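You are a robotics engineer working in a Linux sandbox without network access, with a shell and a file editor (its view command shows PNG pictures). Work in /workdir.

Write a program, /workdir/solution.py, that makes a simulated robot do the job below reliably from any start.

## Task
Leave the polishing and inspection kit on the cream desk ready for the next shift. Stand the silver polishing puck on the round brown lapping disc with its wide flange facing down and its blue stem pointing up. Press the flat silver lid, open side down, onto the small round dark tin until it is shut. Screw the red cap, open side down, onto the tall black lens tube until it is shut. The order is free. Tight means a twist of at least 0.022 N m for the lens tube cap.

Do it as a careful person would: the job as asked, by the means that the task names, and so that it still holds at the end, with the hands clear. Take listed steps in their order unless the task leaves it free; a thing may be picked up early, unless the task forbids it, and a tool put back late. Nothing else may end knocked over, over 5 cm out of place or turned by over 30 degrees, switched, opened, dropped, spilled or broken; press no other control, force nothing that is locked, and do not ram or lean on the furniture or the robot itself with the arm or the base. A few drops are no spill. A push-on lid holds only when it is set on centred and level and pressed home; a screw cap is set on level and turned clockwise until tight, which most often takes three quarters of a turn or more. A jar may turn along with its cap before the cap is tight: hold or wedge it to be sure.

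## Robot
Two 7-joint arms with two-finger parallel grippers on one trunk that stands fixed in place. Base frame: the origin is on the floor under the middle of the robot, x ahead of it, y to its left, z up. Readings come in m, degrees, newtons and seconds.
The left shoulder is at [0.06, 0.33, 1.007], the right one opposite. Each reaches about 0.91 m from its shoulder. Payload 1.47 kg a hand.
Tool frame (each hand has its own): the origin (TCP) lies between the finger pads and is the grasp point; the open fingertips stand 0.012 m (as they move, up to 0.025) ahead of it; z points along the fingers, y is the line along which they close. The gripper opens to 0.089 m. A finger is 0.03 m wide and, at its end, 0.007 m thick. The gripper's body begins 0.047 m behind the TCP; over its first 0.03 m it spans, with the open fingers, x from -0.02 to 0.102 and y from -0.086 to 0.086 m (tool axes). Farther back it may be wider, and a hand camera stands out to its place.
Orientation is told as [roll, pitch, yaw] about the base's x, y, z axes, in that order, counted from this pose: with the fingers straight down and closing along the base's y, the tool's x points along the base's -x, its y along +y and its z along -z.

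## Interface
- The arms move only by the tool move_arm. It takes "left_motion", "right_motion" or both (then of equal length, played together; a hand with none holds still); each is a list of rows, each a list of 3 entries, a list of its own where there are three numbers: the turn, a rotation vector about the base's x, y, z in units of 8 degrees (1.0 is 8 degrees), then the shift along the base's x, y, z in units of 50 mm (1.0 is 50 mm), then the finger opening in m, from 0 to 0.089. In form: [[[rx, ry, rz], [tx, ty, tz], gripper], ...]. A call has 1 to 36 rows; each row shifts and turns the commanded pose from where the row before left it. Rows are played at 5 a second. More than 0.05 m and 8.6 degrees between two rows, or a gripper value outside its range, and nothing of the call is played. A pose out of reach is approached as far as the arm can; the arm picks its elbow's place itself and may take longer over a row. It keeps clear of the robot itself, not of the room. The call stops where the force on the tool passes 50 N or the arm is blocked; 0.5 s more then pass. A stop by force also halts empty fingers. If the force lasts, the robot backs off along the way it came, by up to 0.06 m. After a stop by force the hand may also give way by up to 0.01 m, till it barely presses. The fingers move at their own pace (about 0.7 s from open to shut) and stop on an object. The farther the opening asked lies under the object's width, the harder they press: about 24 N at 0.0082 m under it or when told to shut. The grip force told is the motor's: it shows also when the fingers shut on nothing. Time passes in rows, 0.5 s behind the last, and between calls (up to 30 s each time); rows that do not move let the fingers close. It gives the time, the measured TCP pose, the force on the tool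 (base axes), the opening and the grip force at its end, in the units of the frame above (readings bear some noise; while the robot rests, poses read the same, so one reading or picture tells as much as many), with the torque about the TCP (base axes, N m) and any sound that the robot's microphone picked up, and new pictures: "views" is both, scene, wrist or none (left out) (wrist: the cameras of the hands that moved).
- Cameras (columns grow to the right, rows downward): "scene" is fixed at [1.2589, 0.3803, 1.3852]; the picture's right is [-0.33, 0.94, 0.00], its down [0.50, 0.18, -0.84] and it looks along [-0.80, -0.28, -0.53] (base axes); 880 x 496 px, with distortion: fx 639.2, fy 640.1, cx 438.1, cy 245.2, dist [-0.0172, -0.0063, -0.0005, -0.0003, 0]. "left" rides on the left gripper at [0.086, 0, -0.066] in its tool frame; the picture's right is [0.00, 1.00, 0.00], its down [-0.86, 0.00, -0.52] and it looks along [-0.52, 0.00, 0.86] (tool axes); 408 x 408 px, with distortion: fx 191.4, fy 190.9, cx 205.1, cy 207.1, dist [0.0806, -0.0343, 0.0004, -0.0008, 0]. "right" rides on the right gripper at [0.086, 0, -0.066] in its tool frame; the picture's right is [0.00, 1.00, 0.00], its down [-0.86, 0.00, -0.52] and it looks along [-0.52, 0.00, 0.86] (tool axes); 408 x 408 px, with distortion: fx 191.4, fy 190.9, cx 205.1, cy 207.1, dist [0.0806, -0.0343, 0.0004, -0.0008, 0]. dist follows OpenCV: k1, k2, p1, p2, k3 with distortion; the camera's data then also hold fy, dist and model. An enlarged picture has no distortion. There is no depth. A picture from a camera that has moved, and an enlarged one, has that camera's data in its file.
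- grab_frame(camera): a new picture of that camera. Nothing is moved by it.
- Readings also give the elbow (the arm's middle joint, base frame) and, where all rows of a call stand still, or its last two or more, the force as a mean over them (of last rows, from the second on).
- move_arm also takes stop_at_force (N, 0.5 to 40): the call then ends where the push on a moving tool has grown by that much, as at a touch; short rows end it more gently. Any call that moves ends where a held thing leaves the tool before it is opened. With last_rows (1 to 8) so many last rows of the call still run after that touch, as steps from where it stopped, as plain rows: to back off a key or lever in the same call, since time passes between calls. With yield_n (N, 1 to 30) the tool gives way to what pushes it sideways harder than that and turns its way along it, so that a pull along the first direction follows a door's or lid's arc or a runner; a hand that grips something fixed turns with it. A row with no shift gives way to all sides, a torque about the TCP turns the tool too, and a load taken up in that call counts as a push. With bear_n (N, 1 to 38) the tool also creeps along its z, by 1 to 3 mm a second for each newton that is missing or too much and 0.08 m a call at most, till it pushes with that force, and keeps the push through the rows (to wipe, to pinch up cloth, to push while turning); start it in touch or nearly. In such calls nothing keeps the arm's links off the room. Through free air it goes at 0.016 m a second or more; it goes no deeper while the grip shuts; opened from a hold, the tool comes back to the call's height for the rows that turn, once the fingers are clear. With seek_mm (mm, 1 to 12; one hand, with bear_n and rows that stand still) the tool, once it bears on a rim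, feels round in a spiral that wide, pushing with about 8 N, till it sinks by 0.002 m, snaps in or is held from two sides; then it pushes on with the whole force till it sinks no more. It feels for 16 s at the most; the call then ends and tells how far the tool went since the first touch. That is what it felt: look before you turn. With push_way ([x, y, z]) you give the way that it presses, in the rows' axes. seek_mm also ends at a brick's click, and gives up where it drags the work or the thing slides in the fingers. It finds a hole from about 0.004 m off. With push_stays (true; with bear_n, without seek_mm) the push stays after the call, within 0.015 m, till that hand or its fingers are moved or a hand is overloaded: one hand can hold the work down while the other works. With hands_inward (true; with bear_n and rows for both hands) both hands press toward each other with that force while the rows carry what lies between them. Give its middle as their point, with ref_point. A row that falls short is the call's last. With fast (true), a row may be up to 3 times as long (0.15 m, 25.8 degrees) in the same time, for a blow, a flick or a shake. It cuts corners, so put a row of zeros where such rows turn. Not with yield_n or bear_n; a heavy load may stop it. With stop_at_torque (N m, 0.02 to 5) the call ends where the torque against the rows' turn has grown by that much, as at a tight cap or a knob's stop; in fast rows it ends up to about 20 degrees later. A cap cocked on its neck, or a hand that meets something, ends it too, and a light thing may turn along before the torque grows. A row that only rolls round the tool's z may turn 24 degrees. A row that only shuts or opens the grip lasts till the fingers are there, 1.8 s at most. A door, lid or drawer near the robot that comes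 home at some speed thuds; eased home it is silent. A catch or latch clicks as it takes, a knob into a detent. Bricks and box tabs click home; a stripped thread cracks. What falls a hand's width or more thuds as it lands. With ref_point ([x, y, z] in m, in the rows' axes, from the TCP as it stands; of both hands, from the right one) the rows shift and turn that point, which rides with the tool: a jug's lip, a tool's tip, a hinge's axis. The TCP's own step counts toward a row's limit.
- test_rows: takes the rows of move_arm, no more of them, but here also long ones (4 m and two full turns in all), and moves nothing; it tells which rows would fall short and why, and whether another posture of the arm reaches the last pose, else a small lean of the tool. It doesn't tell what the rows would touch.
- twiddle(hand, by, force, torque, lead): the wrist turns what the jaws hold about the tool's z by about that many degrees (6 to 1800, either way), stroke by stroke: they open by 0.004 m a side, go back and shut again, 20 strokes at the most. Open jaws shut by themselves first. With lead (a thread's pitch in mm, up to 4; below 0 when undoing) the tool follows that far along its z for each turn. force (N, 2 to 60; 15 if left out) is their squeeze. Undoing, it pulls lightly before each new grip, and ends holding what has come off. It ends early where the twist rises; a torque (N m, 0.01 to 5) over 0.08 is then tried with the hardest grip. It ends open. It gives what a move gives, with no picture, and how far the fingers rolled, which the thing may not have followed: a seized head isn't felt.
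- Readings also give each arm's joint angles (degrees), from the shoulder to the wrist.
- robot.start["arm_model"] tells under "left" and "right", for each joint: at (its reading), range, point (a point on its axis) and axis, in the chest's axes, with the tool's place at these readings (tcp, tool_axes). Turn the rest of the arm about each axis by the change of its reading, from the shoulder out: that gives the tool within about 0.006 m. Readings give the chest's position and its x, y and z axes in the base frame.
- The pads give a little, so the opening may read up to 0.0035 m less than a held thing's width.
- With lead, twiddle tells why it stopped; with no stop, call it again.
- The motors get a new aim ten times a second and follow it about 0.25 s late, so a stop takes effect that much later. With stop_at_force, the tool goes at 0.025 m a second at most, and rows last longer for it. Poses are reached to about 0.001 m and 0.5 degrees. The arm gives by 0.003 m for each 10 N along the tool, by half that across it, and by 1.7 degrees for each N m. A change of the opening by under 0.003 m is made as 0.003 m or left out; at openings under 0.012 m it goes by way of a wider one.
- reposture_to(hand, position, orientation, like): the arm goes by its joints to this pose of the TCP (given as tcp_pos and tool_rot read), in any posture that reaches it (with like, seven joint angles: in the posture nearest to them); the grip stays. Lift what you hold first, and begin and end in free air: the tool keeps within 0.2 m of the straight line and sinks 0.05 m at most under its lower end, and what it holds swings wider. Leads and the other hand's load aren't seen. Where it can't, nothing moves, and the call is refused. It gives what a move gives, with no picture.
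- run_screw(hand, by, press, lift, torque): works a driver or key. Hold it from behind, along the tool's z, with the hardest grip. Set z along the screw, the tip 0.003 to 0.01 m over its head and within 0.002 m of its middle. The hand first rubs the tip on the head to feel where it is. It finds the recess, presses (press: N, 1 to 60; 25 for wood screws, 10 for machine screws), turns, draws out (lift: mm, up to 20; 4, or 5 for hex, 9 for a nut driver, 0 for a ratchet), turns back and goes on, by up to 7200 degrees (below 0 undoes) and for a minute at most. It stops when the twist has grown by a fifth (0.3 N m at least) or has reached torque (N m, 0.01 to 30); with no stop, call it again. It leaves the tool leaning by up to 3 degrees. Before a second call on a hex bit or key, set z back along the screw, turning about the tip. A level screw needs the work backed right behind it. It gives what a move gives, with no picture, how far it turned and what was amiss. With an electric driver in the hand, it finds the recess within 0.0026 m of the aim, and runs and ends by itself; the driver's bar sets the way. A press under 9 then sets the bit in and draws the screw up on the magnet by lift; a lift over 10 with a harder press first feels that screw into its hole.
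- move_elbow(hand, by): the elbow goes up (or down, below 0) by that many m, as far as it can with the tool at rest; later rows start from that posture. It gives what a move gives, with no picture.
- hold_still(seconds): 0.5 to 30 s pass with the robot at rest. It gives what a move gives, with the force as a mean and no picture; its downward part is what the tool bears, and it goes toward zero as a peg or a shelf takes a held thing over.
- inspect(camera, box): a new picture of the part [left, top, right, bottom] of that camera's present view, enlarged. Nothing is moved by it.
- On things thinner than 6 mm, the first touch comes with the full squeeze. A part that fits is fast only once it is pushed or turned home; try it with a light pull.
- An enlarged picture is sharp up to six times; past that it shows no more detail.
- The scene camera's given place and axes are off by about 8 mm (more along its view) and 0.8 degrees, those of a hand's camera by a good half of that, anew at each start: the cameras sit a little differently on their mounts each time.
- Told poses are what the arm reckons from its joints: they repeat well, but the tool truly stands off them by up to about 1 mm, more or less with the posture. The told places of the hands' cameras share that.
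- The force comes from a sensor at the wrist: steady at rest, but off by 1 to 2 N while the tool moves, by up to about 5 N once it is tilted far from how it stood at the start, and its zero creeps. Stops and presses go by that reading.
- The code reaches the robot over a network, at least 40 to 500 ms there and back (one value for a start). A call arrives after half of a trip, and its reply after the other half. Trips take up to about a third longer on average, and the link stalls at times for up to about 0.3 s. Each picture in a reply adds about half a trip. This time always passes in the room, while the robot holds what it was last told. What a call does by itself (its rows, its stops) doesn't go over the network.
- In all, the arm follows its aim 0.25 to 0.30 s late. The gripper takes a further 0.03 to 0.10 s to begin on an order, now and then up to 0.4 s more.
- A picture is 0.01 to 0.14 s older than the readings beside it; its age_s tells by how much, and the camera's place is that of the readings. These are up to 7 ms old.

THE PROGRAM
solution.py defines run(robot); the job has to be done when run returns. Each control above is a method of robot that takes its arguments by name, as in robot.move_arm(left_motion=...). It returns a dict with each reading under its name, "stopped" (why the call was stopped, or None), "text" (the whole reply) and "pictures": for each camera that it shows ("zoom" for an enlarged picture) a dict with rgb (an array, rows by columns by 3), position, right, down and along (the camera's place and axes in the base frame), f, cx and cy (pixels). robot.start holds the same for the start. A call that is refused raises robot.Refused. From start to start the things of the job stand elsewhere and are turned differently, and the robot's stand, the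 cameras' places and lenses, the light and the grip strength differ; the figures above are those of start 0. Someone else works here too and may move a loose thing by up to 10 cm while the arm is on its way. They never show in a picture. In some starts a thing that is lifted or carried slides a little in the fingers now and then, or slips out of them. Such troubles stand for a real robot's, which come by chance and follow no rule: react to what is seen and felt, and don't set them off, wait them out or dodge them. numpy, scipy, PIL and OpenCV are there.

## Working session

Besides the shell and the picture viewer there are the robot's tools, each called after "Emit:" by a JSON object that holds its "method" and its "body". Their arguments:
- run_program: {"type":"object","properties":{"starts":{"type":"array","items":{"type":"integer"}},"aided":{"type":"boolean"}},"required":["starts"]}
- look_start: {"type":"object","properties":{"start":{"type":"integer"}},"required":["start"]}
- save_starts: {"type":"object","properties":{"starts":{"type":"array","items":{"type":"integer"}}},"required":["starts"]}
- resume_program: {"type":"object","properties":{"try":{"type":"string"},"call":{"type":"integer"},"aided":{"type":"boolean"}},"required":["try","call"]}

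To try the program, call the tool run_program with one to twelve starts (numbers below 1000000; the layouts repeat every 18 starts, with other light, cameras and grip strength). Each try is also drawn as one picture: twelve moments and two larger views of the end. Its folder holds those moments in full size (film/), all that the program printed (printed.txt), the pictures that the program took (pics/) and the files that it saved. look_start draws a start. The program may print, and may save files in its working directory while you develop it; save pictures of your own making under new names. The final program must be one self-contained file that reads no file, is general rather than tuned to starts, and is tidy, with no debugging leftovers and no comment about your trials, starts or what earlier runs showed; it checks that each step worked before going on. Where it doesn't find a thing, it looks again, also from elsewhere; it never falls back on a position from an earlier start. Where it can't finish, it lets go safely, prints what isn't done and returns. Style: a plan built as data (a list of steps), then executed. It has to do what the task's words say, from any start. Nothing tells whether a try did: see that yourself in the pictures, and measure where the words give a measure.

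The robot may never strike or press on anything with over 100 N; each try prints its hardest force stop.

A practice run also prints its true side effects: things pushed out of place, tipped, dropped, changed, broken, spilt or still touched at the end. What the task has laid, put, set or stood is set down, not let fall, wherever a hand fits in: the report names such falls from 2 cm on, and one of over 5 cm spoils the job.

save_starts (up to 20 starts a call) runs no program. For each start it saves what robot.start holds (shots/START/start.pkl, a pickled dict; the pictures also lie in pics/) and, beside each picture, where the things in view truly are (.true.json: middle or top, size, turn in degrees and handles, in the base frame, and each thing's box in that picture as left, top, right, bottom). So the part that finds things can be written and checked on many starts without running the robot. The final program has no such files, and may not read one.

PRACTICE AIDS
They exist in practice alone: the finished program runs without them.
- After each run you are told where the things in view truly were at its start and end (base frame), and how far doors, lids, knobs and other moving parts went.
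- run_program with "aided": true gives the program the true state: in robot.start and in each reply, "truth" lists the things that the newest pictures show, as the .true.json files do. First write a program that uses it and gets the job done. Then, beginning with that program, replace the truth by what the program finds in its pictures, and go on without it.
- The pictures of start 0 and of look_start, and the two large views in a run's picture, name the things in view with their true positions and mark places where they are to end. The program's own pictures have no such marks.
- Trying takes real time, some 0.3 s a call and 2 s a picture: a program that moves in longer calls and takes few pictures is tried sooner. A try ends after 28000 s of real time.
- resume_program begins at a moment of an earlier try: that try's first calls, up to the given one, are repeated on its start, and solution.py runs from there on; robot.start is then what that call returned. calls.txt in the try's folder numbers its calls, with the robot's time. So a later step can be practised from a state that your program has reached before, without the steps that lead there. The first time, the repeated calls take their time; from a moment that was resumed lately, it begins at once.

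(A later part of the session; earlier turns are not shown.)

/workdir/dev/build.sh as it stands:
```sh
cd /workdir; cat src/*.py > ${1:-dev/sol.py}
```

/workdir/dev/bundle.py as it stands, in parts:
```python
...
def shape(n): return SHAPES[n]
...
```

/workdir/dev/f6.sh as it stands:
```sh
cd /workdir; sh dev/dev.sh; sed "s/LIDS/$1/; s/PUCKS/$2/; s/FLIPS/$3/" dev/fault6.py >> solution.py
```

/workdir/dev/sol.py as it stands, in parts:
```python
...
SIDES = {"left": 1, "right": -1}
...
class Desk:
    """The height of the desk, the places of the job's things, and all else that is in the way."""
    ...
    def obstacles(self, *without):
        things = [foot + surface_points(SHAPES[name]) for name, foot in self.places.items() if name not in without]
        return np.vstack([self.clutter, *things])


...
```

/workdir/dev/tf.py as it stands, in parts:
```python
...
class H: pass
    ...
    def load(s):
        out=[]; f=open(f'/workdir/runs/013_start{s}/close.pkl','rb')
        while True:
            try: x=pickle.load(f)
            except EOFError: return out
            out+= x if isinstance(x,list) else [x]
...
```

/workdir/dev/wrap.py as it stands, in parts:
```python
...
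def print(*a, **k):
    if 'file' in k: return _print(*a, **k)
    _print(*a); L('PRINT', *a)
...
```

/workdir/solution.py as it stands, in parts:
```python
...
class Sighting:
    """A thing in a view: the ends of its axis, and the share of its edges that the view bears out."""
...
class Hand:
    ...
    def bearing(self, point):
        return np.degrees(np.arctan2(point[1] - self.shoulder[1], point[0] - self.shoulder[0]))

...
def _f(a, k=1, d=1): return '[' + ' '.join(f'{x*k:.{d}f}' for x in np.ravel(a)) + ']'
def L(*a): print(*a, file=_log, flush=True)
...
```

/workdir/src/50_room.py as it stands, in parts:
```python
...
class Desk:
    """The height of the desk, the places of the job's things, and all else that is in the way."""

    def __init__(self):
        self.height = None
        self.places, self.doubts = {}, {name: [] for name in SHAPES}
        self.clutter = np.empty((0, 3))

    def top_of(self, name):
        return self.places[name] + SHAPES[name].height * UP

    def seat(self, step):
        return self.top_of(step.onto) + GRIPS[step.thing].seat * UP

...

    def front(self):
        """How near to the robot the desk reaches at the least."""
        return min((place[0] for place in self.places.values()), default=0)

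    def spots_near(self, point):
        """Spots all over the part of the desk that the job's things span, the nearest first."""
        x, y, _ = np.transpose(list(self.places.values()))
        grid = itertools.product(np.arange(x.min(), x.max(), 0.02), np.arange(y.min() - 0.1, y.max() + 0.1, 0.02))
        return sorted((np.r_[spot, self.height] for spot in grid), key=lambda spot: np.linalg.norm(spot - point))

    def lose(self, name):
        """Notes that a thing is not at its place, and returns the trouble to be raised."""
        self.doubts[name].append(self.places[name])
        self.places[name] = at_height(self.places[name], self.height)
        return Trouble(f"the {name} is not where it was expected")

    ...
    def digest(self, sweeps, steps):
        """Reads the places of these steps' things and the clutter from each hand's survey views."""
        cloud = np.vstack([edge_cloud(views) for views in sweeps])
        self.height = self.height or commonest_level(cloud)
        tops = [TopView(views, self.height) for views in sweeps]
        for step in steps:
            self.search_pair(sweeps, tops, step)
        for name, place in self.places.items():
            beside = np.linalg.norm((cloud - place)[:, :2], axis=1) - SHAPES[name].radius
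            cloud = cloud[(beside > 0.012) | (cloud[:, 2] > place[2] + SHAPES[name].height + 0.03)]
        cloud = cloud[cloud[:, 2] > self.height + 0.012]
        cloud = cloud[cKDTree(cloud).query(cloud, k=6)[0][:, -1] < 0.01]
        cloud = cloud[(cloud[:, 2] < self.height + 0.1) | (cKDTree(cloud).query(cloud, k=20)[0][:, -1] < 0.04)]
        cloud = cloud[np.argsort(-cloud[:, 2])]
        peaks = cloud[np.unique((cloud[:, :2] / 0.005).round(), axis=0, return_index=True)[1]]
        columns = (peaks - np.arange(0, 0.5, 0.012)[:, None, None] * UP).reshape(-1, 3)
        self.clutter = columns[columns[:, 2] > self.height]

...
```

```bash
cd /workdir && python3 - <<'E'
import re
p='src/50_room.py'; s=open(p).read()
old=s[s.index('    def spots_near'):s.index('    def lose')]
new='''    def spots_near(self, point):
        """Spots among the job's things that lie well back from the desk's edge, the nearest first."""
        y = [place[1] for place in self.places.values()]
        grid = itertools.product(self.front() + np.arange(0.07, 0.3, 0.02), np.arange(min(y) - 0.1, max(y) + 0.1, 0.02))
        return sorted((np.r_[spot, self.height] for spot in grid), key=lambda spot: np.linalg.norm(spot - point))

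'''
open(p,'w').write(s.replace(old,new))
E
awk 'length>120{print FILENAME": "FNR}' src/*.py; cat dev/fault3.py; cat dev/dev.sh
```

```text
_sh = Sighting.shows_hollow
def _h2(s, shape):
    r = _sh(s, shape)
    if shape.hollow: L('PRINT hollow', r)
    if shape.hollow and not _S.get('fh'): _S['fh'] = 1; return True
    return r
Sighting.shows_hollow = _h2
_rr = room_to_turn
def room_to_turn(o, hand, name, foot, front):
    t = _tm.process_time(); s, h = _rr(o, hand, name, foot, front); L('PRINT spot', _f(s - foot, 1000, 0), round(h - hand.bearing(s)), f'{_tm.process_time()-t:.0f}s'); return s, h
_pf = Job.perform
def _p(s, step):
    if step.thing == 'cap': _pf(s, step)
Job.perform = _p
Job.screw = lambda *a: True
cd /workdir; cat src/*.py > dev/sol.py; cat src/*.py dev/wrap.py > solution.py; python -c "import ast;ast.parse(open('/workdir/solution.py').read())"
```

```bash
cd /workdir && cat > dev/fault7.py <<'E'

_sh = Sighting.shows_hollow
def _h2(s, shape):
    r = _sh(s, shape)
    if shape.hollow: L('PRINT hollow', r)
    if shape.hollow and not _S.get('fh'): _S['fh'] = 1; return True
    return r
Sighting.shows_hollow = _h2
_rr = room_to_turn
def room_to_turn(o, hand, name, spots):
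    t = _tm.process_time(); s, h = _rr(o, hand, name, spots); L('PRINT spot', name, _f(s, 1000, 0), round(h - hand.bearing(s)), f'{_tm.process_time()-t:.0f}s'); return s, h
E
sh dev/f6.sh 0 0 1; cat dev/fault7.py >> solution.py; python3 -c "import ast;ast.parse(open('solution.py').read())" && echo ok
```

```text
ok
```

Emit:
{"method": "run_program", "body": {"starts": [141,142,144,147,148,151], "aided": true}}

```text
start 141: the program ran to its end; ended at 1566 s after 875 calls; force stops 0; side effects: capped tube/cap tipped; picture: runs/041_start141/film.png
truly, at the start (base frame, m): polishing puck middle [0.649, 0.14, 0.771], turned 1.0 degrees; lapping disc middle [0.756, 0.155, 0.752], turned 173.0 degrees; gel tin middle [0.597, -0.027, 0.758], turned 74.0 degrees; extra long lens tube middle [0.591, -0.212, 0.8], turned 10.0 degrees; lens tube cap middle [0.529, -0.35, 0.756], turned -90.0 degrees; mounted lens middle [0.6, 0.503, 0.756], turned -90.0 degrees; gel tin lid middle [0.539, -0.17, 0.752], turned -90.0 degrees; spare lamp supply current dial middle [0.444, 0.863, 0.848], turned to 0.0 degrees (shut 0.0, open 180.0); stereo microscope power button middle [0.633, 0.433, 0.778], slid to -0.0 (shut 0.0, open 0.002); spare amplifier middle [0.62, 0.89, 1.03], turned -108.0 degrees; microscope head middle [0.762, 0.363, 1.02], slid to 0.0238 (shut 0.0, open 0.024); lens case middle [0.614, -0.441, 0.761], turned -90.0 degrees
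truly, at the end (base frame, m): polishing puck middle [0.756, 0.154, 0.775], turned 4.0 degrees; lapping disc middle [0.756, 0.155, 0.752], turned 173.0 degrees; gel tin middle [0.598, -0.026, 0.758], turned 74.0 degrees; extra long lens tube middle [0.591, -0.212, 0.8], turned 10.0 degrees; parts box middle [0.631, -0.562, 0.8], turned -96.0 degrees; mounted lens middle [0.6, 0.503, 0.756], turned -90.0 degrees; microscope head middle [0.762, 0.363, 1.02], slid to 0.0238 (shut 0.0, open 0.024); lens case middle [0.614, -0.441, 0.761], turned -90.0 degrees; lens tube cap middle [0.589, -0.361, 0.756], turned -117.0 degrees; microscope zoom knob middle [0.786, 0.41, 1.01], turned to 0.0 degrees (shut 0.0, open 120.0); spare lamp supply current dial middle [0.444, 0.863, 0.848], turned to 0.0 degrees (shut 0.0, open 180.0)
truly, parts that move: spare lamp supply current dial turns from 0 (shut) to 180 (open) degrees: 0 at the start, 0 to 0 on the way, 0 at the end; stereo microscope power button slides from 0 (shut) to 2 (open) mm: -0 at the start, -0 to -0 on the way, -0 at the end; microscope head slides from 0 (shut) to 24 (open) mm: 23.8 at the start, 23.8 to 23.8 on the way, 23.8 at the end; microscope zoom knob turns from 0 (shut) to 120 (open) degrees: 0 at the start, 0 to 0 on the way, 0 at the end; microscope focus knob turns from 0 (shut) to 300 (open) degrees: 297.5 at the start, 297.5 to 297.5 on the way, 297.5 at the end
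done: press the lid onto the tin
trouble while trying to screw the cap onto the lens tube: there is no room to turn the cap over
done: stand the puck on the lapping disc
trouble while trying to screw the cap onto the lens tube: there is no room to turn the cap over
trouble while trying to screw the cap onto the lens tube: there is no room to turn the cap over
trouble while trying to screw the cap onto the lens tube: there is no room to turn the cap over
trouble while trying to screw the cap onto the lens tube: there is no room to turn the cap over
trouble while trying to screw the cap onto the lens tube: there is no room to turn the cap over
trouble while trying to screw the cap onto the lens tube: there is no room to turn the cap over
trouble while trying to screw the cap onto the lens tube: there is no room to turn the cap over
trouble while trying to screw the cap onto the lens tube: there is no room to turn the cap over
trouble while trying to screw the cap onto the lens tube: there is no room to turn the cap over
trouble while trying to screw the cap onto the lens tube: there is no room to turn the cap over
trouble while trying to screw the cap onto the lens tube: there is no room to turn the cap over
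not done: screw the cap onto the lens tube

start 142: the program ran to its end; ended at 640 s after 304 calls; force stops 0; side effects: none; picture: runs/041_start142/film.png
truly, at the start (base frame, m): polishing puck middle [0.753, 0.151, 0.771], turned -35.0 degrees; lapping disc middle [0.635, 0.129, 0.752], turned -5.0 degrees; gel tin middle [0.627, -0.006, 0.758], turned 171.0 degrees; extra long lens tube middle [0.544, -0.163, 0.8], turned -109.0 degrees; lens tube cap middle [0.57, -0.28, 0.756], turned -90.0 degrees; gel tin lid middle [0.58, -0.1, 0.752], turned -90.0 degrees; spare lamp supply current dial middle [0.444, 0.863, 0.848], turned to 0.0 degrees (shut 0.0, open 180.0); mounted lens middle [0.6, 0.503, 0.756], turned -90.0 degrees; spare amplifier middle [0.62, 0.89, 1.03], turned -108.0 degrees; lens case middle [0.655, -0.371, 0.761], turned -90.0 degrees; stereo microscope power button middle [0.633, 0.433, 0.778], slid to -0.0 (shut 0.0, open 0.002); microscope head middle [0.762, 0.363, 1.02], slid to 0.0238 (shut 0.0, open 0.024); parts box middle [0.76, -0.08, 0.775], turned -90.0 degrees
truly, at the end (base frame, m): polishing puck middle [0.635, 0.128, 0.775], turned -40.0 degrees; lapping disc middle [0.635, 0.129, 0.752], turned -5.0 degrees; gel tin middle [0.628, -0.006, 0.758], turned 171.0 degrees; extra long lens tube middle [0.542, -0.173, 0.8], turned -105.0 degrees; mounted lens middle [0.6, 0.503, 0.756], turned -90.0 degrees; microscope head middle [0.762, 0.363, 1.02], slid to 0.0238 (shut 0.0, open 0.024); parts box middle [0.672, -0.492, 0.8], turned -96.0 degrees; microscope zoom knob middle [0.786, 0.41, 1.01], turned to 0.0 degrees (shut 0.0, open 120.0); lens tube cap middle [0.542, -0.173, 0.858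], turned -79.0 degrees; lens case middle [0.655, -0.371, 0.761], turned -90.0 degrees; spare lamp supply current dial middle [0.444, 0.863, 0.848], turned to 0.0 degrees (shut 0.0, open 180.0)
truly, parts that move: spare lamp supply current dial turns from 0 (shut) to 180 (open) degrees: 0 at the start, 0 to 0 on the way, 0 at the end; stereo microscope power button slides from 0 (shut) to 2 (open) mm: -0 at the start, -0 to -0 on the way, -0 at the end; microscope head slides from 0 (shut) to 24 (open) mm: 23.8 at the start, 23.8 to 23.8 on the way, 23.8 at the end; microscope zoom knob turns from 0 (shut) to 120 (open) degrees: 0 at the start, 0 to 0 on the way, 0 at the end; microscope focus knob turns from 0 (shut) to 300 (open) degrees: 297.5 at the start, 297.5 to 297.5 on the way, 297.5 at the end
trouble while trying to press the lid onto the tin: there is no room to turn the lid over
done: screw the cap onto the lens tube
done: stand the puck on the lapping disc
done: press the lid onto the tin

start 144: the program ran to its end; ended at 872 s after 449 calls; force stops 0; side effects: none; picture: runs/041_start144/film.png
truly, at the start (base frame, m): polishing puck middle [0.727, 0.172, 0.771], turned 160.0 degrees; lapping disc middle [0.556, 0.165, 0.752], turned 98.0 degrees; gel tin middle [0.657, 0.057, 0.758], turned -41.0 degrees; extra long lens tube middle [0.599, -0.352, 0.8], turned -142.0 degrees; mounted lens middle [0.6, 0.503, 0.756], turned -90.0 degrees; spare amplifier middle [0.62, 0.89, 1.03], turned -108.0 degrees; stereo microscope power button middle [0.633, 0.433, 0.778], slid to -0.0 (shut 0.0, open 0.002); microscope zoom knob middle [0.786, 0.41, 1.01], turned to 0.0 degrees (shut 0.0, open 120.0); gel tin lid middle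 [0.525, -0.17, 0.752], turned -90.0 degrees; lens tube cap middle [0.515, -0.35, 0.756], turned -90.0 degrees; spare lamp supply middle [0.62, 0.89, 0.85], turned -108.0 degrees; microscope head middle [0.762, 0.363, 1.02], slid to 0.0238 (shut 0.0, open 0.024); lens case middle [0.6, -0.441, 0.761], turned -90.0 degrees; stereo microscope middle [0.766, 0.363, 0.916], turned -90.0 degrees; parts box middle [0.705, -0.15, 0.775], turned -90.0 degrees
truly, at the end (base frame, m): polishing puck middle [0.557, 0.165, 0.775], turned 158.0 degrees; lapping disc middle [0.556, 0.165, 0.752], turned 98.0 degrees; gel tin middle [0.727, 0.032, 0.758], turned -38.0 degrees; extra long lens tube middle [0.597, -0.351, 0.8], turned -142.0 degrees; lens tube cap middle [0.597, -0.351, 0.858], turned 133.0 degrees; parts box middle [0.617, -0.562, 0.8], turned -96.0 degrees; lens case middle [0.6, -0.441, 0.761], turned -90.0 degrees; mounted lens middle [0.6, 0.503, 0.756], turned -90.0 degrees; microscope head middle [0.762, 0.363, 1.02], slid to 0.0238 (shut 0.0, open 0.024); microscope zoom knob middle [0.786, 0.41, 1.01], turned to 0.0 degrees (shut 0.0, open 120.0); spare lamp supply current dial middle [0.444, 0.863, 0.848], turned to 0.0 degrees (shut 0.0, open 180.0)
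truly, parts that move: stereo microscope power button slides from 0 (shut) to 2 (open) mm: -0 at the start, -0 to -0 on the way, -0 at the end; microscope zoom knob turns from 0 (shut) to 120 (open) degrees: 0 at the start, 0 to 0 on the way, 0 at the end; microscope head slides from 0 (shut) to 24 (open) mm: 23.8 at the start, 23.8 to 23.8 on the way, 23.8 at the end; microscope focus knob turns from 0 (shut) to 300 (open) degrees: 297.5 at the start, 297.5 to 297.5 on the way, 297.5 at the end; spare lamp supply current dial turns from 0 (shut) to 180 (open) degrees: 0 at the start, 0 to 0 on the way, 0 at the end
trouble while trying to press the lid onto the tin: the lid slipped out of the fingers
trouble while trying to screw the cap onto the lens tube: there is no room to turn the cap over
done: stand the puck on the lapping disc
trouble while trying to press the lid onto the tin: the lid is not where it was expected
done: screw the cap onto the lens tube
done: press the lid onto the tin

start 147: the program ran to its end; ended at 1792 s after 890 calls; force stops 0; side effects: capped tube/cap tipped; picture: runs/041_start147/film.png
truly, at the start (base frame, m): polishing puck middle [0.844, 0.125, 0.771], turned 77.0 degrees; lapping disc middle [0.653, 0.105, 0.752], turned -77.0 degrees; gel tin middle [0.641, -0.021, 0.758], turned 30.0 degrees; extra long lens tube middle [0.682, -0.524, 0.8], turned 70.0 degrees; gel tin lid middle [0.53, -0.22, 0.752], turned -90.0 degrees; lens tube cap middle [0.52, -0.4, 0.756], turned -90.0 degrees; mounted lens middle [0.6, 0.453, 0.756], turned -90.0 degrees; stereo microscope power button middle [0.633, 0.383, 0.778], slid to -0.0 (shut 0.0, open 0.002); spare lamp supply current dial middle [0.444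, 0.813, 0.848], turned to 0.0 degrees (shut 0.0, open 180.0); lens case middle [0.605, -0.491, 0.761], turned -90.0 degrees; microscope head middle [0.762, 0.313, 1.02], slid to 0.0238 (shut 0.0, open 0.024); microscope zoom knob middle [0.786, 0.36, 1.01], turned to 0.0 degrees (shut 0.0, open 120.0); spare amplifier middle [0.62, 0.84, 1.03], turned -108.0 degrees; parts box middle [0.71, -0.2, 0.775], turned -90.0 degrees; parts box middle [0.622, -0.612, 0.8], turned -96.0 degrees; spare lamp supply middle [0.62, 0.84, 0.85], turned -108.0 degrees
truly, at the end (base frame, m): polishing puck middle [0.653, 0.103, 0.775], turned 61.0 degrees; lapping disc middle [0.653, 0.105, 0.752], turned -77.0 degrees; gel tin middle [0.641, -0.02, 0.758], turned 30.0 degrees; extra long lens tube middle [0.682, -0.524, 0.8], turned 70.0 degrees; spare amplifier gain dial middle [0.445, 0.818, 1.028], turned to 0.0 degrees (shut 0.0, open 180.0); parts box middle [0.622, -0.612, 0.8], turned -96.0 degrees; lens case middle [0.605, -0.491, 0.761], turned -90.0 degrees; mounted lens middle [0.6, 0.453, 0.756], turned -90.0 degrees; lens tube cap middle [0.593, -0.387, 0.756], turned -104.0 degrees; spare lamp supply current dial middle [0.444, 0.813, 0.848], turned to 0.0 degrees (shut 0.0, open 180.0); microscope head middle [0.762, 0.313, 1.02], slid to 0.0238 (shut 0.0, open 0.024); microscope zoom knob middle [0.786, 0.36, 1.01], turned to 0.0 degrees (shut 0.0, open 120.0); spare amplifier middle [0.62, 0.84, 1.03], turned -108.0 degrees
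truly, parts that move: stereo microscope power button slides from 0 (shut) to 2 (open) mm: -0 at the start, -0 to -0 on the way, -0 at the end; spare lamp supply current dial turns from 0 (shut) to 180 (open) degrees: 0 at the start, 0 to 0 on the way, 0 at the end; microscope head slides from 0 (shut) to 24 (open) mm: 23.8 at the start, 23.8 to 23.8 on the way, 23.8 at the end; microscope zoom knob turns from 0 (shut) to 120 (open) degrees: 0 at the start, 0 to 0 on the way, 0 at the end; microscope focus knob turns from 0 (shut) to 300 (open) degrees: 297.5 at the start, 297.5 to 297.5 on the way, 297.5 at the end; spare amplifier gain dial turns from 0 (shut) to 180 (open) degrees: 0 at the start, 0 to 0 on the way, 0 at the end
done: press the lid onto the tin
trouble while trying to screw the cap onto the lens tube: there is no room to turn the cap over
done: stand the puck on the lapping disc
trouble while trying to screw the cap onto the lens tube: there is no room to turn the cap over
trouble while trying to screw the cap onto the lens tube: there is no room to turn the cap over
trouble while trying to screw the cap onto the lens tube: there is no room to turn the cap over
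trouble while trying to screw the cap onto the lens tube: there is no room to turn the cap over
trouble while trying to screw the cap onto the lens tube: there is no room to turn the cap over
trouble while trying to screw the cap onto the lens tube: there is no room to turn the cap over
trouble while trying to screw the cap onto the lens tube: there is no room to turn the cap over
trouble while trying to screw the cap onto the lens tube: there is no room to turn the cap over
trouble while trying to screw the cap onto the lens tube: there is no room to turn the cap over
trouble while trying to screw the cap onto the lens tube: there is no room to turn the cap over
trouble while trying to screw the cap onto the lens tube: there is no room to turn the cap over
not done: screw the cap onto the lens tube

start 148: the program ran to its end; ended at 485 s after 283 calls; force stops 0; side effects: none; picture: runs/041_start148/film.png
truly, at the start (base frame, m): polishing puck middle [0.717, 0.125, 0.771], turned -87.0 degrees; lapping disc middle [0.589, 0.081, 0.752], turned -34.0 degrees; gel tin middle [0.64, -0.051, 0.758], turned -68.0 degrees; extra long lens tube middle [0.693, -0.203, 0.8], turned -117.0 degrees; lens tube cap middle [0.57, -0.235, 0.756], turned -90.0 degrees; gel tin lid middle [0.58, -0.055, 0.752], turned -90.0 degrees; lens case middle [0.655, -0.326, 0.761], turned -90.0 degrees; parts box middle [0.672, -0.447, 0.8], turned -96.0 degrees; microscope head middle [0.762, 0.363, 1.02], slid to 0.0238 (shut 0.0, open 0.024); parts box middle [0.76, -0.035, 0.775], turned -90.0 degrees
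truly, at the end (base frame, m): polishing puck middle [0.59, 0.08, 0.775], turned -35.0 degrees; lapping disc middle [0.589, 0.081, 0.752], turned -34.0 degrees; gel tin middle [0.604, -0.14, 0.758], turned -67.0 degrees; extra long lens tube middle [0.692, -0.204, 0.8], turned -117.0 degrees; mounted lens middle [0.6, 0.503, 0.756], turned -90.0 degrees; microscope head middle [0.762, 0.363, 1.02], slid to 0.0238 (shut 0.0, open 0.024); parts box middle [0.672, -0.447, 0.8], turned -96.0 degrees; microscope zoom knob middle [0.786, 0.41, 1.01], turned to 0.0 degrees (shut 0.0, open 120.0); lens case middle [0.655, -0.326, 0.761], turned -90.0 degrees
truly, parts that move: microscope head slides from 0 (shut) to 24 (open) mm: 23.8 at the start, 23.8 to 23.8 on the way, 23.8 at the end; stereo microscope power button slides from 0 (shut) to 2 (open) mm: -0 at the start, -0 to -0 on the way, -0 at the end; microscope zoom knob turns from 0 (shut) to 120 (open) degrees: 0 at the start, 0 to 0 on the way, 0 at the end; spare lamp supply current dial turns from 0 (shut) to 180 (open) degrees: 0 at the start, 0 to 0 on the way, 0 at the end
trouble while trying to press the lid onto the tin: there is no room to turn the lid over
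trouble while trying to screw the cap onto the lens tube: there is no room to turn the cap over
done: stand the puck on the lapping disc
done: press the lid onto the tin
done: screw the cap onto the lens tube

start 151: the program ran to its end; ended at 691 s after 379 calls; force stops 0; side effects: none; picture: runs/041_start151/film.png
truly, at the start (base frame, m): polishing puck middle [0.553, 0.066, 0.771], turned -107.0 degrees; lapping disc middle [0.68, 0.154, 0.752], turned 154.0 degrees; gel tin middle [0.646, -0.031, 0.758], turned -56.0 degrees; extra long lens tube middle [0.542, -0.047, 0.8], turned 70.0 degrees; lens tube cap middle [0.57, -0.27, 0.756], turned -90.0 degrees; microscope head middle [0.762, 0.363, 1.02], slid to 0.0238 (shut 0.0, open 0.024); gel tin lid middle [0.58, -0.09, 0.752], turned -90.0 degrees; lens case middle [0.655, -0.361, 0.761], turned -90.0 degrees; stereo microscope power button middle [0.633, 0.433, 0.778], slid to -0.0 (shut 0.0, open 0.002)
truly, at the end (base frame, m): polishing puck middle [0.682, 0.155, 0.775], turned -104.0 degrees; lapping disc middle [0.68, 0.154, 0.752], turned 154.0 degrees; gel tin middle [0.645, -0.031, 0.758], turned -56.0 degrees; extra long lens tube middle [0.543, -0.044, 0.8], turned 70.0 degrees; mounted lens middle [0.6, 0.503, 0.756], turned -90.0 degrees; microscope head middle [0.762, 0.363, 1.02], slid to 0.0238 (shut 0.0, open 0.024); parts box middle [0.672, -0.481, 0.8], turned -96.0 degrees; microscope zoom knob middle [0.786, 0.41, 1.01], turned to 0.0 degrees (shut 0.0, open 120.0); lens case middle [0.655, -0.361, 0.761], turned -90.0 degrees
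truly, parts that move: microscope head slides from 0 (shut) to 24 (open) mm: 23.8 at the start, 23.8 to 23.8 on the way, 23.8 at the end; stereo microscope power button slides from 0 (shut) to 2 (open) mm: -0 at the start, -0 to -0 on the way, -0 at the end; microscope zoom knob turns from 0 (shut) to 120 (open) degrees: 0 at the start, 0 to 0 on the way, 0 at the end; microscope focus knob turns from 0 (shut) to 300 (open) degrees: 297.5 at the start, 297.5 to 297.5 on the way, 297.5 at the end; spare lamp supply current dial turns from 0 (shut) to 180 (open) degrees: 0 at the start, 0 to 0 on the way, 0 at the end
trouble while trying to press the lid onto the tin: there is no room to turn the lid over
done: screw the cap onto the lens tube
trouble while trying to stand the puck on the lapping disc: the puck is not where it was expected
done: press the lid onto the tin
done: stand the puck on the lapping disc
```

```bash
cd /workdir && for s in 141 142 144 147 148 151; do echo "== $s"; grep "PRINT spot\|PRINT hollow\|PRINT forced\|TRUTH \(lid\|cap\)" runs/041_start$s/log.txt | cut -c1-90 | head -16 | tr '\n' '|'; echo; done; ls runs/041_start141 | head -20; cat dev/wrap.py | head -150
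```

```text
== 141
PRINT forced flip|PRINT spot lid [598 -346 750] 0 1s|   TRUTH lid [0.601, -0.347, 0.764] [0.602, -0.346, 0.752] tilt 180|PRINT spot lid [598 -346 750] 0 2s|   TRUTH lid [0.603, -0.346, 0.764] [0.603, -0.345, 0.752] tilt 0|PRINT hollow False|PRINT spot cap [598 -350 750] 0 0s|   TRUTH cap [0.599, -0.351, 0.768] [0.599, -0.358, 0.767] tilt 90|   TRUTH cap [0.6, -0.357, 0.767] [0.6, -0.351, 0.767] tilt 90|PRINT hollow True|PRINT hollow True|PRINT hollow True|PRINT hollow True|PRINT hollow True|PRINT hollow True|PRINT hollow True|
== 142
PRINT forced flip|PRINT hollow False|PRINT spot cap [614 -261 750] 0 0s|   TRUTH cap [0.615, -0.261, 0.762] [0.615, -0.262, 0.756] tilt 180|PRINT hollow True|PRINT spot cap [614 -263 750] 0 0s|   TRUTH cap [0.614, -0.263, 0.764] [0.614, -0.262, 0.756] tilt 0|PRINT hollow False|   TRUTH cap [0.544, -0.164, 0.86] [0.541, -0.172, 0.859] tilt 0|PRINT hollow False|
== 144
PRINT forced flip|PRINT spot lid [585 31 750] 60 1s|   TRUTH lid [0.592, 0.034, 0.761] [0.591, 0.034, 0.752] tilt 180|PRINT hollow False|PRINT spot lid [644 91 750] 60 1s|   TRUTH lid [0.642, 0.089, 0.771] [0.646, 0.084, 0.771] tilt 90|   TRUTH lid [0.646, 0.084, 0.771] [0.638, 0.095, 0.77] tilt 90|   TRUTH lid [0.638, 0.095, 0.77] [0.65, 0.102, 0.768] tilt 52|   TRUTH lid [0.65, 0.102, 0.768] [0.659, 0.109, 0.752] tilt 0|PRINT hollow False|PRINT hollow False|
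== 147
PRINT forced flip|PRINT spot lid [611 -381 750] -20 1s|   TRUTH lid [0.608, -0.379, 0.771] [0.61, -0.374, 0.77] tilt 90|   TRUTH lid [0.61, -0.375, 0.77] [0.609, -0.381, 0.771] tilt 90|   TRUTH lid [0.615, -0.383, 0.764] [0.616, -0.383, 0.752] tilt 180|PRINT spot lid [611 -381 750] -20 2s|   TRUTH lid [0.615, -0.384, 0.763] [0.615, -0.384, 0.752] tilt 0|PRINT hollow False|PRINT spot cap [590 -381 750] 0 0s|   TRUTH cap [0.591, -0.381, 0.761] [0.591, -0.381, 0.756] tilt 180|PRINT hollow True|PRINT hollow True|PRINT hollow True|PRINT hollow True|PRINT hollow True|PRINT hollow True|
== 148
PRINT forced flip|PRINT hollow False|PRINT hollow False|PRINT hollow False|
== 151
PRINT forced flip|PRINT hollow False|PRINT spot cap [611 -248 750] 0 0s|   TRUTH cap [0.613, -0.249, 0.76] [0.612, -0.249, 0.756] tilt 180|PRINT hollow True|PRINT spot cap [611 -247 750] 0 0s|   TRUTH cap [0.613, -0.247, 0.76] [0.613, -0.246, 0.756] tilt 0|PRINT hollow False|PRINT hollow False|
calls.txt
digest1.pkl
digest10.pkl
digest11.pkl
digest12.pkl
digest13.pkl
digest2.pkl
digest3.pkl
digest4.pkl
digest5.pkl
digest6.pkl
digest7.pkl
digest8.pkl
digest9.pkl
film
film.png
fit01.pkl
fit01_tin.jpg
fit02.pkl
fit02_tin.jpg


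# ======== development wrapper ========
import pickle as _pk, time as _tm, sys as _sys, traceback as _tb
_log = open("log.txt", "w")
_N = {'puck':'polishing puck','disc':'lapping disc','tin':'gel tin','lid':'gel tin lid','tube':'extra long lens tube','cap':'lens tube cap'}
_HANDS = []; _T = {}; _S = {'n': 0, 'clock': 0, 'fits': 0, 'digests': 0}
def _f(a, k=1, d=1): return '[' + ' '.join(f'{x*k:.{d}f}' for x in np.ravel(a)) + ']'
def L(*a): print(*a, file=_log, flush=True)
_print = print
class _Robot:
    def __init__(s, r):
        s.r = r; s.start = r.start; s.Refused = r.Refused; s.note(r.start)
        if not {'left', 'right'} <= set(r.start.get('pictures') or {}):
            s.start = dict(r.hold_still(seconds=0.5), pictures={c: r.grab_frame(camera=c)['pictures'][c] for c in ('left', 'right')})
    def note(s, o):
        for t in o.get('truth') or []:
            if t['name'] not in _N.values() or 'centre' not in t: continue
            old = _T.get(t['name']); _T[t['name']] = t; n = [k for k in _N if _N[k] == t['name']][0]
            h = next((h for h in _HANDS if h.load and h.load.name == n), None)
            if h and h.name + '_tool_rot' not in o: continue
            if h:
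                ax = tool_axes(*o[h.name + '_tool_rot']); d = np.array(t['centre']) - o[h.name + '_tcp_pos'] - ax @ h.load.offset - SHAPES[n].height / 2 * UP
                yaw = o[h.name + '_tool_rot'][2] + 180; d = np.array([d @ heading_way(yaw), d @ heading_way(yaw + 90), d[2], t['tilt'] / 2000])
                if _S.get('load') is not h.load or abs(d - _S['d']).max() > 0.0017: L('   HELD', n, _f(d[:3], 1000), 'tilt', t['tilt']); _S['d'] = d; _S['load'] = h.load
            elif old and (np.linalg.norm(np.subtract(old['centre'], t['centre'])) > 0.004 or abs(old['tilt'] - t['tilt']) > 2): L('   TRUTH', n, old['centre'], t['centre'], 'tilt', t['tilt'])
    def __getattr__(s, k):
        def call(**kw):
            o = getattr(s.r, k)(**kw); _S['n'] += 1; s.note(o)
            if k in ('move_arm', 'reposture_to', 'hold_still'):
                h = kw.get('hand') or ('left' if 'left_motion' in kw else 'right')
                fr = _sys._getframe(1); names = []
                while fr and len(names) < 4:
                    if fr.f_code.co_name not in ('play', '<listcomp>', 'call', 'w'): names.append(fr.f_code.co_name)
                    fr = fr.f_back
                opt = {a: b for a, b in kw.items() if a.startswith(('stop', 'bear'))}
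                L(_S['n'], f"{o['clock']:.0f}s", h[0], '<'.join(names[:3]), len(kw.get(h + '_motion', [])), *opt.values(), _f(o[h+'_tcp_pos'], 1000), _f(o[h+'_tool_rot']), 'F', _f(o[h+'_ft_force']), 'Tz', o[h+'_wrist_torque'][2], 'g', round(o[h+'_finger_gap']*1000, 1), *([o[h+'_grip_force']] if names[0] == 'grip' else []), 'j3/7', *[round(o[h+'_joint angles'][i]) for i in (2, 6)], __import__('re').sub(r'stopped in | \(\w+ hand\)|the |on the tool |by as much.*|\(the readings.*|; .*', '', o['stopped'] or '')[:70], *[l[:160] for l in o['text'].split('\n') if l and not l.startswith(('left', 'right', 'chest', 'clock', 'stop', 'truth', 'pic'))])
            return o
        return call
_fit = fit_shape
def fit_shape(view, shape, guess, *a):
    r = _fit(view, shape, guess, *a); name = [n for n in SHAPES if SHAPES[n] is shape][0]; _S['fits'] += 1
    t = _T.get(_N[name])
    L('   FIT', _S['fits'], name, _f(r.foot, 1000, 2), 'd', _f(r.foot - guess[:3], 1000, 1), f'sup {r.support:.2f}', *(['true', t['centre'][:2], t['foot_top_z'][0], t['tilt']] if t else []))
    im = (np.exp(view.log) - 20).clip(0, 255); im[~view.free] = im[~view.free] * 0.7 + [0, 0, 60]; im = im.clip(0, 255).astype(np.uint8)
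    for p in view.project(r.foot + visible_edges(shape, view.origin - r.foot)[0]): cv2.circle(im, tuple(p.round().astype(int).tolist()), 1, (0, 255, 0), -1)
    cv2.imwrite(f"fit{_S['fits']:02d}_{name}.jpg", im[..., ::-1])
    _pk.dump((dict(vars(view), log=(np.exp(view.log) - 20).round().astype(np.uint8)), name, guess, a), open(f"fit{_S['fits']:02d}.pkl", 'wb'))
    return r
_digest = Desk.digest
def _dg(s, sweeps, wanted):
    t = _tm.process_time(); _digest(s, sweeps, wanted); _S['digests'] += 1
    L('   DIGEST', f'{_tm.process_time()-t:.0f}s desk {s.height:.4f}', len(s.clutter), {n: _f(p[:2], 1000, 0) + (' e' + _f(p[:2] - _T[_N[n]]['centre'][:2], 1000, 0) if _N[n] in _T else '') for n, p in s.places.items()})
    _pk.dump(([[dict(vars(v), log=(np.exp(v.log) - 20).round().astype(np.uint8)) for v in vs] for vs in sweeps], [w.thing for w in wanted], vars(s)), open(f"digest{_S['digests']}.pkl", 'wb'))
Desk.digest = _dg
_hi = Hand.__init__
def _h(s, *a): _hi(s, *a); _HANDS.append(s)
Hand.__init__ = _h
_cal = Hand.fit_mount
def _cl(s, desk=None):
    r = _cal(s, desk); L('   MOUNT' if desk is None else '   REMOUNT', s.name, _f(s.mount[:3], 1000), _f(s.mount[3:], 1, 2), f'z{r*1000:.1f}'); return r
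Hand.fit_mount = _cl
_cg = Job.choose_grip
def _c(s, step):
    t = _tm.process_time(); h, p = _cg(s, step)
    L('   GRIP', step.thing, h.name, _f(p[3:]), f'bearing {h.bearing(p):.0f} room', round(1000 * clearance(s.desk.obstacles(step.thing), h, p, GRIPS[step.thing].opening), 1), f'{_tm.process_time()-t:.1f}s'); return h, p
Job.choose_grip = _c
_rt = route
def route(obstacles, hand, goal, lowest, front):
    t = _tm.process_time(); w = _rt(obstacles, hand, goal, lowest, front)
    if w[0][2] > lowest + 0.001 or len(w) > 3: L('   ROUTE', hand.load and hand.load.name, f'+{1000*(w[0][2]-lowest):.0f}', ['', 'via', 'detour'][len(w) - 3], f'({_tm.process_time()-t:.0f})')
    return w
def print(*a, **k):
    if 'file' in k: return _print(*a, **k)
    _print(*a); L('PRINT', *a)
_run = run
def run(robot):
    t = _tm.time(); _run(_Robot(robot)); L('real', round(_tm.time() - t), 'cpu', round(_tm.process_time()))
```

```bash
cd /workdir && grep -n "def room_to_turn" -A14 old/solution_036.py; grep -n "def turn_over" -A16 old/solution_036.py; ls dev old
```

```text
820:def room_to_turn(obstacles, hand, name, foot, front):
821-    """The nearest spot on the desk, and a heading, that leave the hand room to turn a thing over."""
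822-    for aside, angle, swing in itertools.product(np.arange(0.01, 0.25, 0.03), range(0, 360, 30),
823-                                                 sorted(range(-100, 101, 20), key=abs)):
824-        spot = foot + aside * heading_way(angle)
825-        heading = hand.bearing(spot) + swing
826-        poses = np.vstack([np.linspace(*ends, 5) for ends in quarter_turns(name, spot, heading)])
827-        if spot[0] > front and all(hand.reaches(shifted(pose, 0.02 * UP)) and hand.reaches(pose)
828-                                   and clearance(obstacles, hand, pose, GRIPS[name].opening) > MARGIN
829-                                   for pose in poses):
830-            return spot, heading
831-    raise Trouble(f"there is no room to turn the {name} over")
832-
833-
834-def ways_across(hand, first, last, front):
1124:    def turn_over(self, hand):
1125-        """Puts the held thing down at a roomy spot and turns it over there in two quarter turns."""
1126-        name, lift = hand.load.name, 0.02 * UP
1127-        spot, heading = room_to_turn(self.in_the_way(hand), hand, name, at_height(hand.load_foot(), self.desk.height),
1128-                                     self.desk.front())
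1129-        self.put_down(hand, pose_for(spot, hand.load.offset, heading, hand.pose[4]))
1130-        for start, end in quarter_turns(name, self.desk.places[name], heading):
1131-            hand.move(shifted(hand.pose, lift), shifted(start, lift))
1132-            hand.touch_down(start, 0.006)
1133-            hand.move(shifted(hand.pose, 0.002 * UP))
1134-            self.clasp(hand, name, self.desk.places[name])
1135-            hand.move(shifted(hand.pose, lift), shifted(end, lift))
1136-            hand.touch_down(end, 0.008)
1137-            self.release(hand)
1138-
1139-    # Finishing a step: the hand hovers over the centred thing; the result is whether it holds
1140-
dev:
__pycache__
base.py
build.sh
bundle.py
cal2.pkl
clouds
clouds.py
collect.py
dev.sh
dims.py
ed.py
f6.sh
fault1.py
fault2.py
fault3.py
fault4.py
fault5.py
fault6.py
fault7.py
hough.py
kin.py
land.py
land2.py
last.sh
lg.sh
lowfit.py
mont.py
o.png
o145.png
s6.sh
sim.py
sm.sh
sol.py
sol_old.py
stereo.py
t1.py
t10.py
t11.py
t12.py
t13.py
t14.py
t15.py
t16.py
t2.py
t3.py
t5.py
t6.py
t7.py
t8.py
t9.py
tf.py
tfit.py
tfit2.py
truth.py
tsurvey.py
v.sh
wrap.py
x_land.py

old:
solution_036.py
src_a
src_b
src_c
src_d
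src_e
src_f
src_g
```

```bash
cd /workdir && python3 - <<'E'
p='src/50_room.py'; s=open(p).read()
old=s[s.index('    def spots_near'):s.index('    def lose')]
new='''    def spots_near(self, point):
        """Spots among the job's things, the best first: well back from the desk's edge, and near."""
        front, ys = self.front(), [place[1] for place in self.places.values()]
        grid = itertools.product(np.arange(front, front + 0.3, 0.02), np.arange(min(ys) - 0.1, max(ys) + 0.1, 0.015))
        return sorted((np.r_[spot, self.height] for spot in grid),
                      key=lambda spot: np.linalg.norm(spot - point) + 20 * max(front + 0.06 - spot[0], 0))

'''
open(p,'w').write(s.replace(old,new))
E
sh dev/build.sh; cat > dev/t17.py <<'E'
import sys, glob, pickle, time, types
sys.path.insert(0, '/workdir/dev')
from sol import *
from multiprocessing import Pool
class H(Hand):
    def __init__(s, name):
        s.name, s.side = name, SIDES[name]; s.shoulder = np.array([0.06, 0.33 * s.side, 1.007]); s.load = None
def one(f):
    _, _, d = pickle.load(open(f, 'rb')); desk = Desk(); vars(desk).update(d); out = [f.split('/')[1], f'front {desk.front():.3f}']
    for name in ('lid', 'cap'):
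        for hn in SIDES:
            if name == 'cap' and hn == 'left': continue
            t = time.process_time()
            try:
                s, h = room_to_turn(desk.obstacles(name), H(hn), name, desk.spots_near(desk.places[name]))
                out.append(f'{name} {hn[0]} +{1000*(s[0]-desk.front()):.0f} d{1000*np.linalg.norm(s-desk.places[name]):.0f} {time.process_time()-t:.0f}s')
            except Trouble: out.append(f'{name} {hn[0]} NONE {time.process_time()-t:.0f}s')
    return ' | '.join(out)
fs = {}
for f in sorted(glob.glob('runs/0[34]*/digest2.pkl')):
    fs[int(f.split('start')[1].split('/')[0]) % 18] = f
with Pool(4) as p:
    for l in p.imap(one, list(fs.values())): print(l, flush=True)
E
nproc; OMP_NUM_THREADS=1 timeout 550 python3 dev/t17.py
```

```text
2
040_start146 | front 0.595 | lid l +20 d247 4s | lid r +100 d24 1s | cap r +100 d36 1s
033_start99 | front 0.548 | lid l +60 d163 2s | lid r +80 d176 3s | cap r +60 d38 1s
033_start101 | front 0.518 | lid l +60 d226 4s | lid r +120 d7 1s | cap r +100 d12 1s
040_start140 | front 0.545 | lid l +20 d39 5s | lid r +40 d9 5s | cap r +60 d35 1smultiprocessing.pool.RemoteTraceback: 
"""
Traceback (most recent call last):
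  File "/workdir/dev/t17.py", line 15, in one
    s, h = room_to_turn(desk.obstacles(name), H(hn), name, desk.spots_near(desk.places[name]))
                                                                           ~~~~~~~~~~~^^^^^^
KeyError: 'lid'
"""

The above exception was the direct cause of the following exception:

Traceback (most recent call last):
  File "/workdir/dev/t17.py", line 23, in <module>
    for l in p.imap(one, list(fs.values())): print(l, flush=True)
             ~~~~~~^^^^^^^^^^^^^^^^^^^^^^^^
KeyError: 'lid'
```

```bash
cd /workdir && sed -i "s/            if name == 'cap' and hn == 'left': continue/            if name == 'cap' and hn == 'left' or name not in desk.places: continue/; s/Pool(4)/Pool(2)/; s#runs/0\[34\]\*#runs/0[234]*#" dev/t17.py; OMP_NUM_THREADS=1 timeout 550 python3 dev/t17.py
```

```text
040_start146 | front 0.595 | lid l +20 d247 4s | lid r +100 d24 1s | cap r +100 d36 1s
041_start148 | front 0.570 | lid l +0 d248 4s | lid r +0 d25 4s | cap r +20 d21 4s
041_start144 | front 0.515 | lid l +60 d189 2s | lid r +40 d141 6s | cap r +40 d332 6s
041_start147 | front 0.521 | lid l +60 d248 2s | lid r +60 d142 2s | cap r +60 d60 1s
039_start150 | front 0.518 | lid l +60 d186 1s | lid r +20 d10 6s | cap r +20 d24 6s
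033_start98 | front 0.564 | lid l +40 d122 3s | lid r +20 d4 5s | cap r +40 d36 4s
035_start118 | front 0.563 | cap r +60 d46 1s
033_start101 | front 0.518 | lid l +60 d226 3s | lid r +120 d7 1s | cap r +100 d12 1s
024_start66 | front 0.555 | lid l +20 d66 4s | lid r +0 d57 5s | cap r +40 d23 4s
020_start49 | front 0.568 | lid l NONE 4s | lid r +0 d54 5s | cap r +60 d60 1s
041_start141 | front 0.528 | lid l +60 d224 1s | lid r +60 d179 1s | cap r +60 d60 1s
040_start143 | front 0.591 | lid l +40 d211 4s | lid r +60 d29 1s | cap r +60 d40 1s
039_start145 | front 0.531 | lid l +60 d163 2s | lid r +100 d12 1s | cap r +100 d6 1s
038_start149 | front 0.562 | lid l +0 d53 4s | lid r +0 d251 5s | cap r +20 d42 4s
041_start151 | front 0.540 | lid l +40 d261 3s | lid r +80 d179 2s | cap r +60 d32 0s
033_start99 | front 0.548 | lid l +60 d163 2s | lid r +80 d176 2s | cap r +60 d38 1s
040_start140 | front 0.545 | lid l +20 d39 4s | lid r +40 d9 5s | cap r +60 d35 1s
041_start142 | front 0.543 | lid l +20 d143 3s | lid r +80 d178 1s | cap r +60 d33 0s
```

```bash
cd /workdir && python3 - <<'E'
def sub(p, a, b):
    s = open(p).read(); assert s.count(a) == 1, (p, a, s.count(a)); open(p, 'w').write(s.replace(a, b))
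p='src/50_room.py'
sub(p, '''    """The height of the desk, the places of the job's things, and all else that is in the way."""

    def __init__(self):
        self.height = None
''', '''    """The desk's height, how near to the robot it is known to reach, the places of the job's things,
    and all else that is in the way."""

    def __init__(self):
        self.height, self.front = None, np.inf
''')
sub(p, '''    def front(self):
        """How near to the robot the desk reaches at the least."""
        return min((place[0] for place in self.places.values()), default=0)

''', '')
sub(p, '''        front, ys = self.front(), [place[1] for place in self.places.values()]
        grid = itertools.product(np.arange(front, front + 0.3, 0.02), np.arange(min(ys) - 0.1, max(ys) + 0.1, 0.015))
        return sorted((np.r_[spot, self.height] for spot in grid),
                      key=lambda spot: np.linalg.norm(spot - point) + 20 * max(front + 0.06 - spot[0], 0))
''', '''        ys = [place[1] for place in self.places.values()]
        grid = itertools.product(self.front + np.arange(0, 0.3, 0.02), np.arange(min(ys) - 0.1, max(ys) + 0.1, 0.015))
        return sorted((np.r_[spot, self.height] for spot in grid),
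                      key=lambda spot: np.linalg.norm(spot - point) + 20 * max(self.front + 0.06 - spot[0], 0))
''')
sub(p, '''        for name, place in self.places.items():
            beside = ''', '''        for name, place in self.places.items():
            self.front = min(self.front, place[0])
            beside = ''')
sub('src/60_job.py', 'self.desk.front())', 'self.desk.front)')
E
grep -n "front" src/*.py; sh dev/build.sh solution.py; awk 'length>120{print FILENAME": "FNR}' solution.py; python3 -c "import ast;ast.parse(open('solution.py').read())" && (python3 -m pyflakes solution.py 2>&1 | head); cp solution.py old/solution_042.py; cp -r src old/src_h; md5sum solution.py
```

```text
src/50_room.py:10:        self.height, self.front = None, np.inf
src/50_room.py:35:        grid = itertools.product(self.front + np.arange(0, 0.3, 0.02), np.arange(min(ys) - 0.1, max(ys) + 0.1, 0.015))
src/50_room.py:37:                      key=lambda spot: np.linalg.norm(spot - point) + 20 * max(self.front + 0.06 - spot[0], 0))
src/50_room.py:78:            self.front = min(self.front, place[0])
src/50_room.py:154:def ways_across(hand, first, last, front):
src/50_room.py:160:        if hand.load and via[0] > front and hand.reaches(via):
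src/50_room.py:164:def route(obstacles, hand, goal, lowest, front):
src/50_room.py:178:                options += [(4 * rise + cost, way) for cost, way in ways_across(hand, *ends, front)]
src/60_job.py:84:        hand.move(*route(self.in_the_way(hand), hand, goal, lowest, self.desk.front))
python3.13: No module named pyflakes
83c1bac52ab2953557add05b637d60a7  solution.py
```

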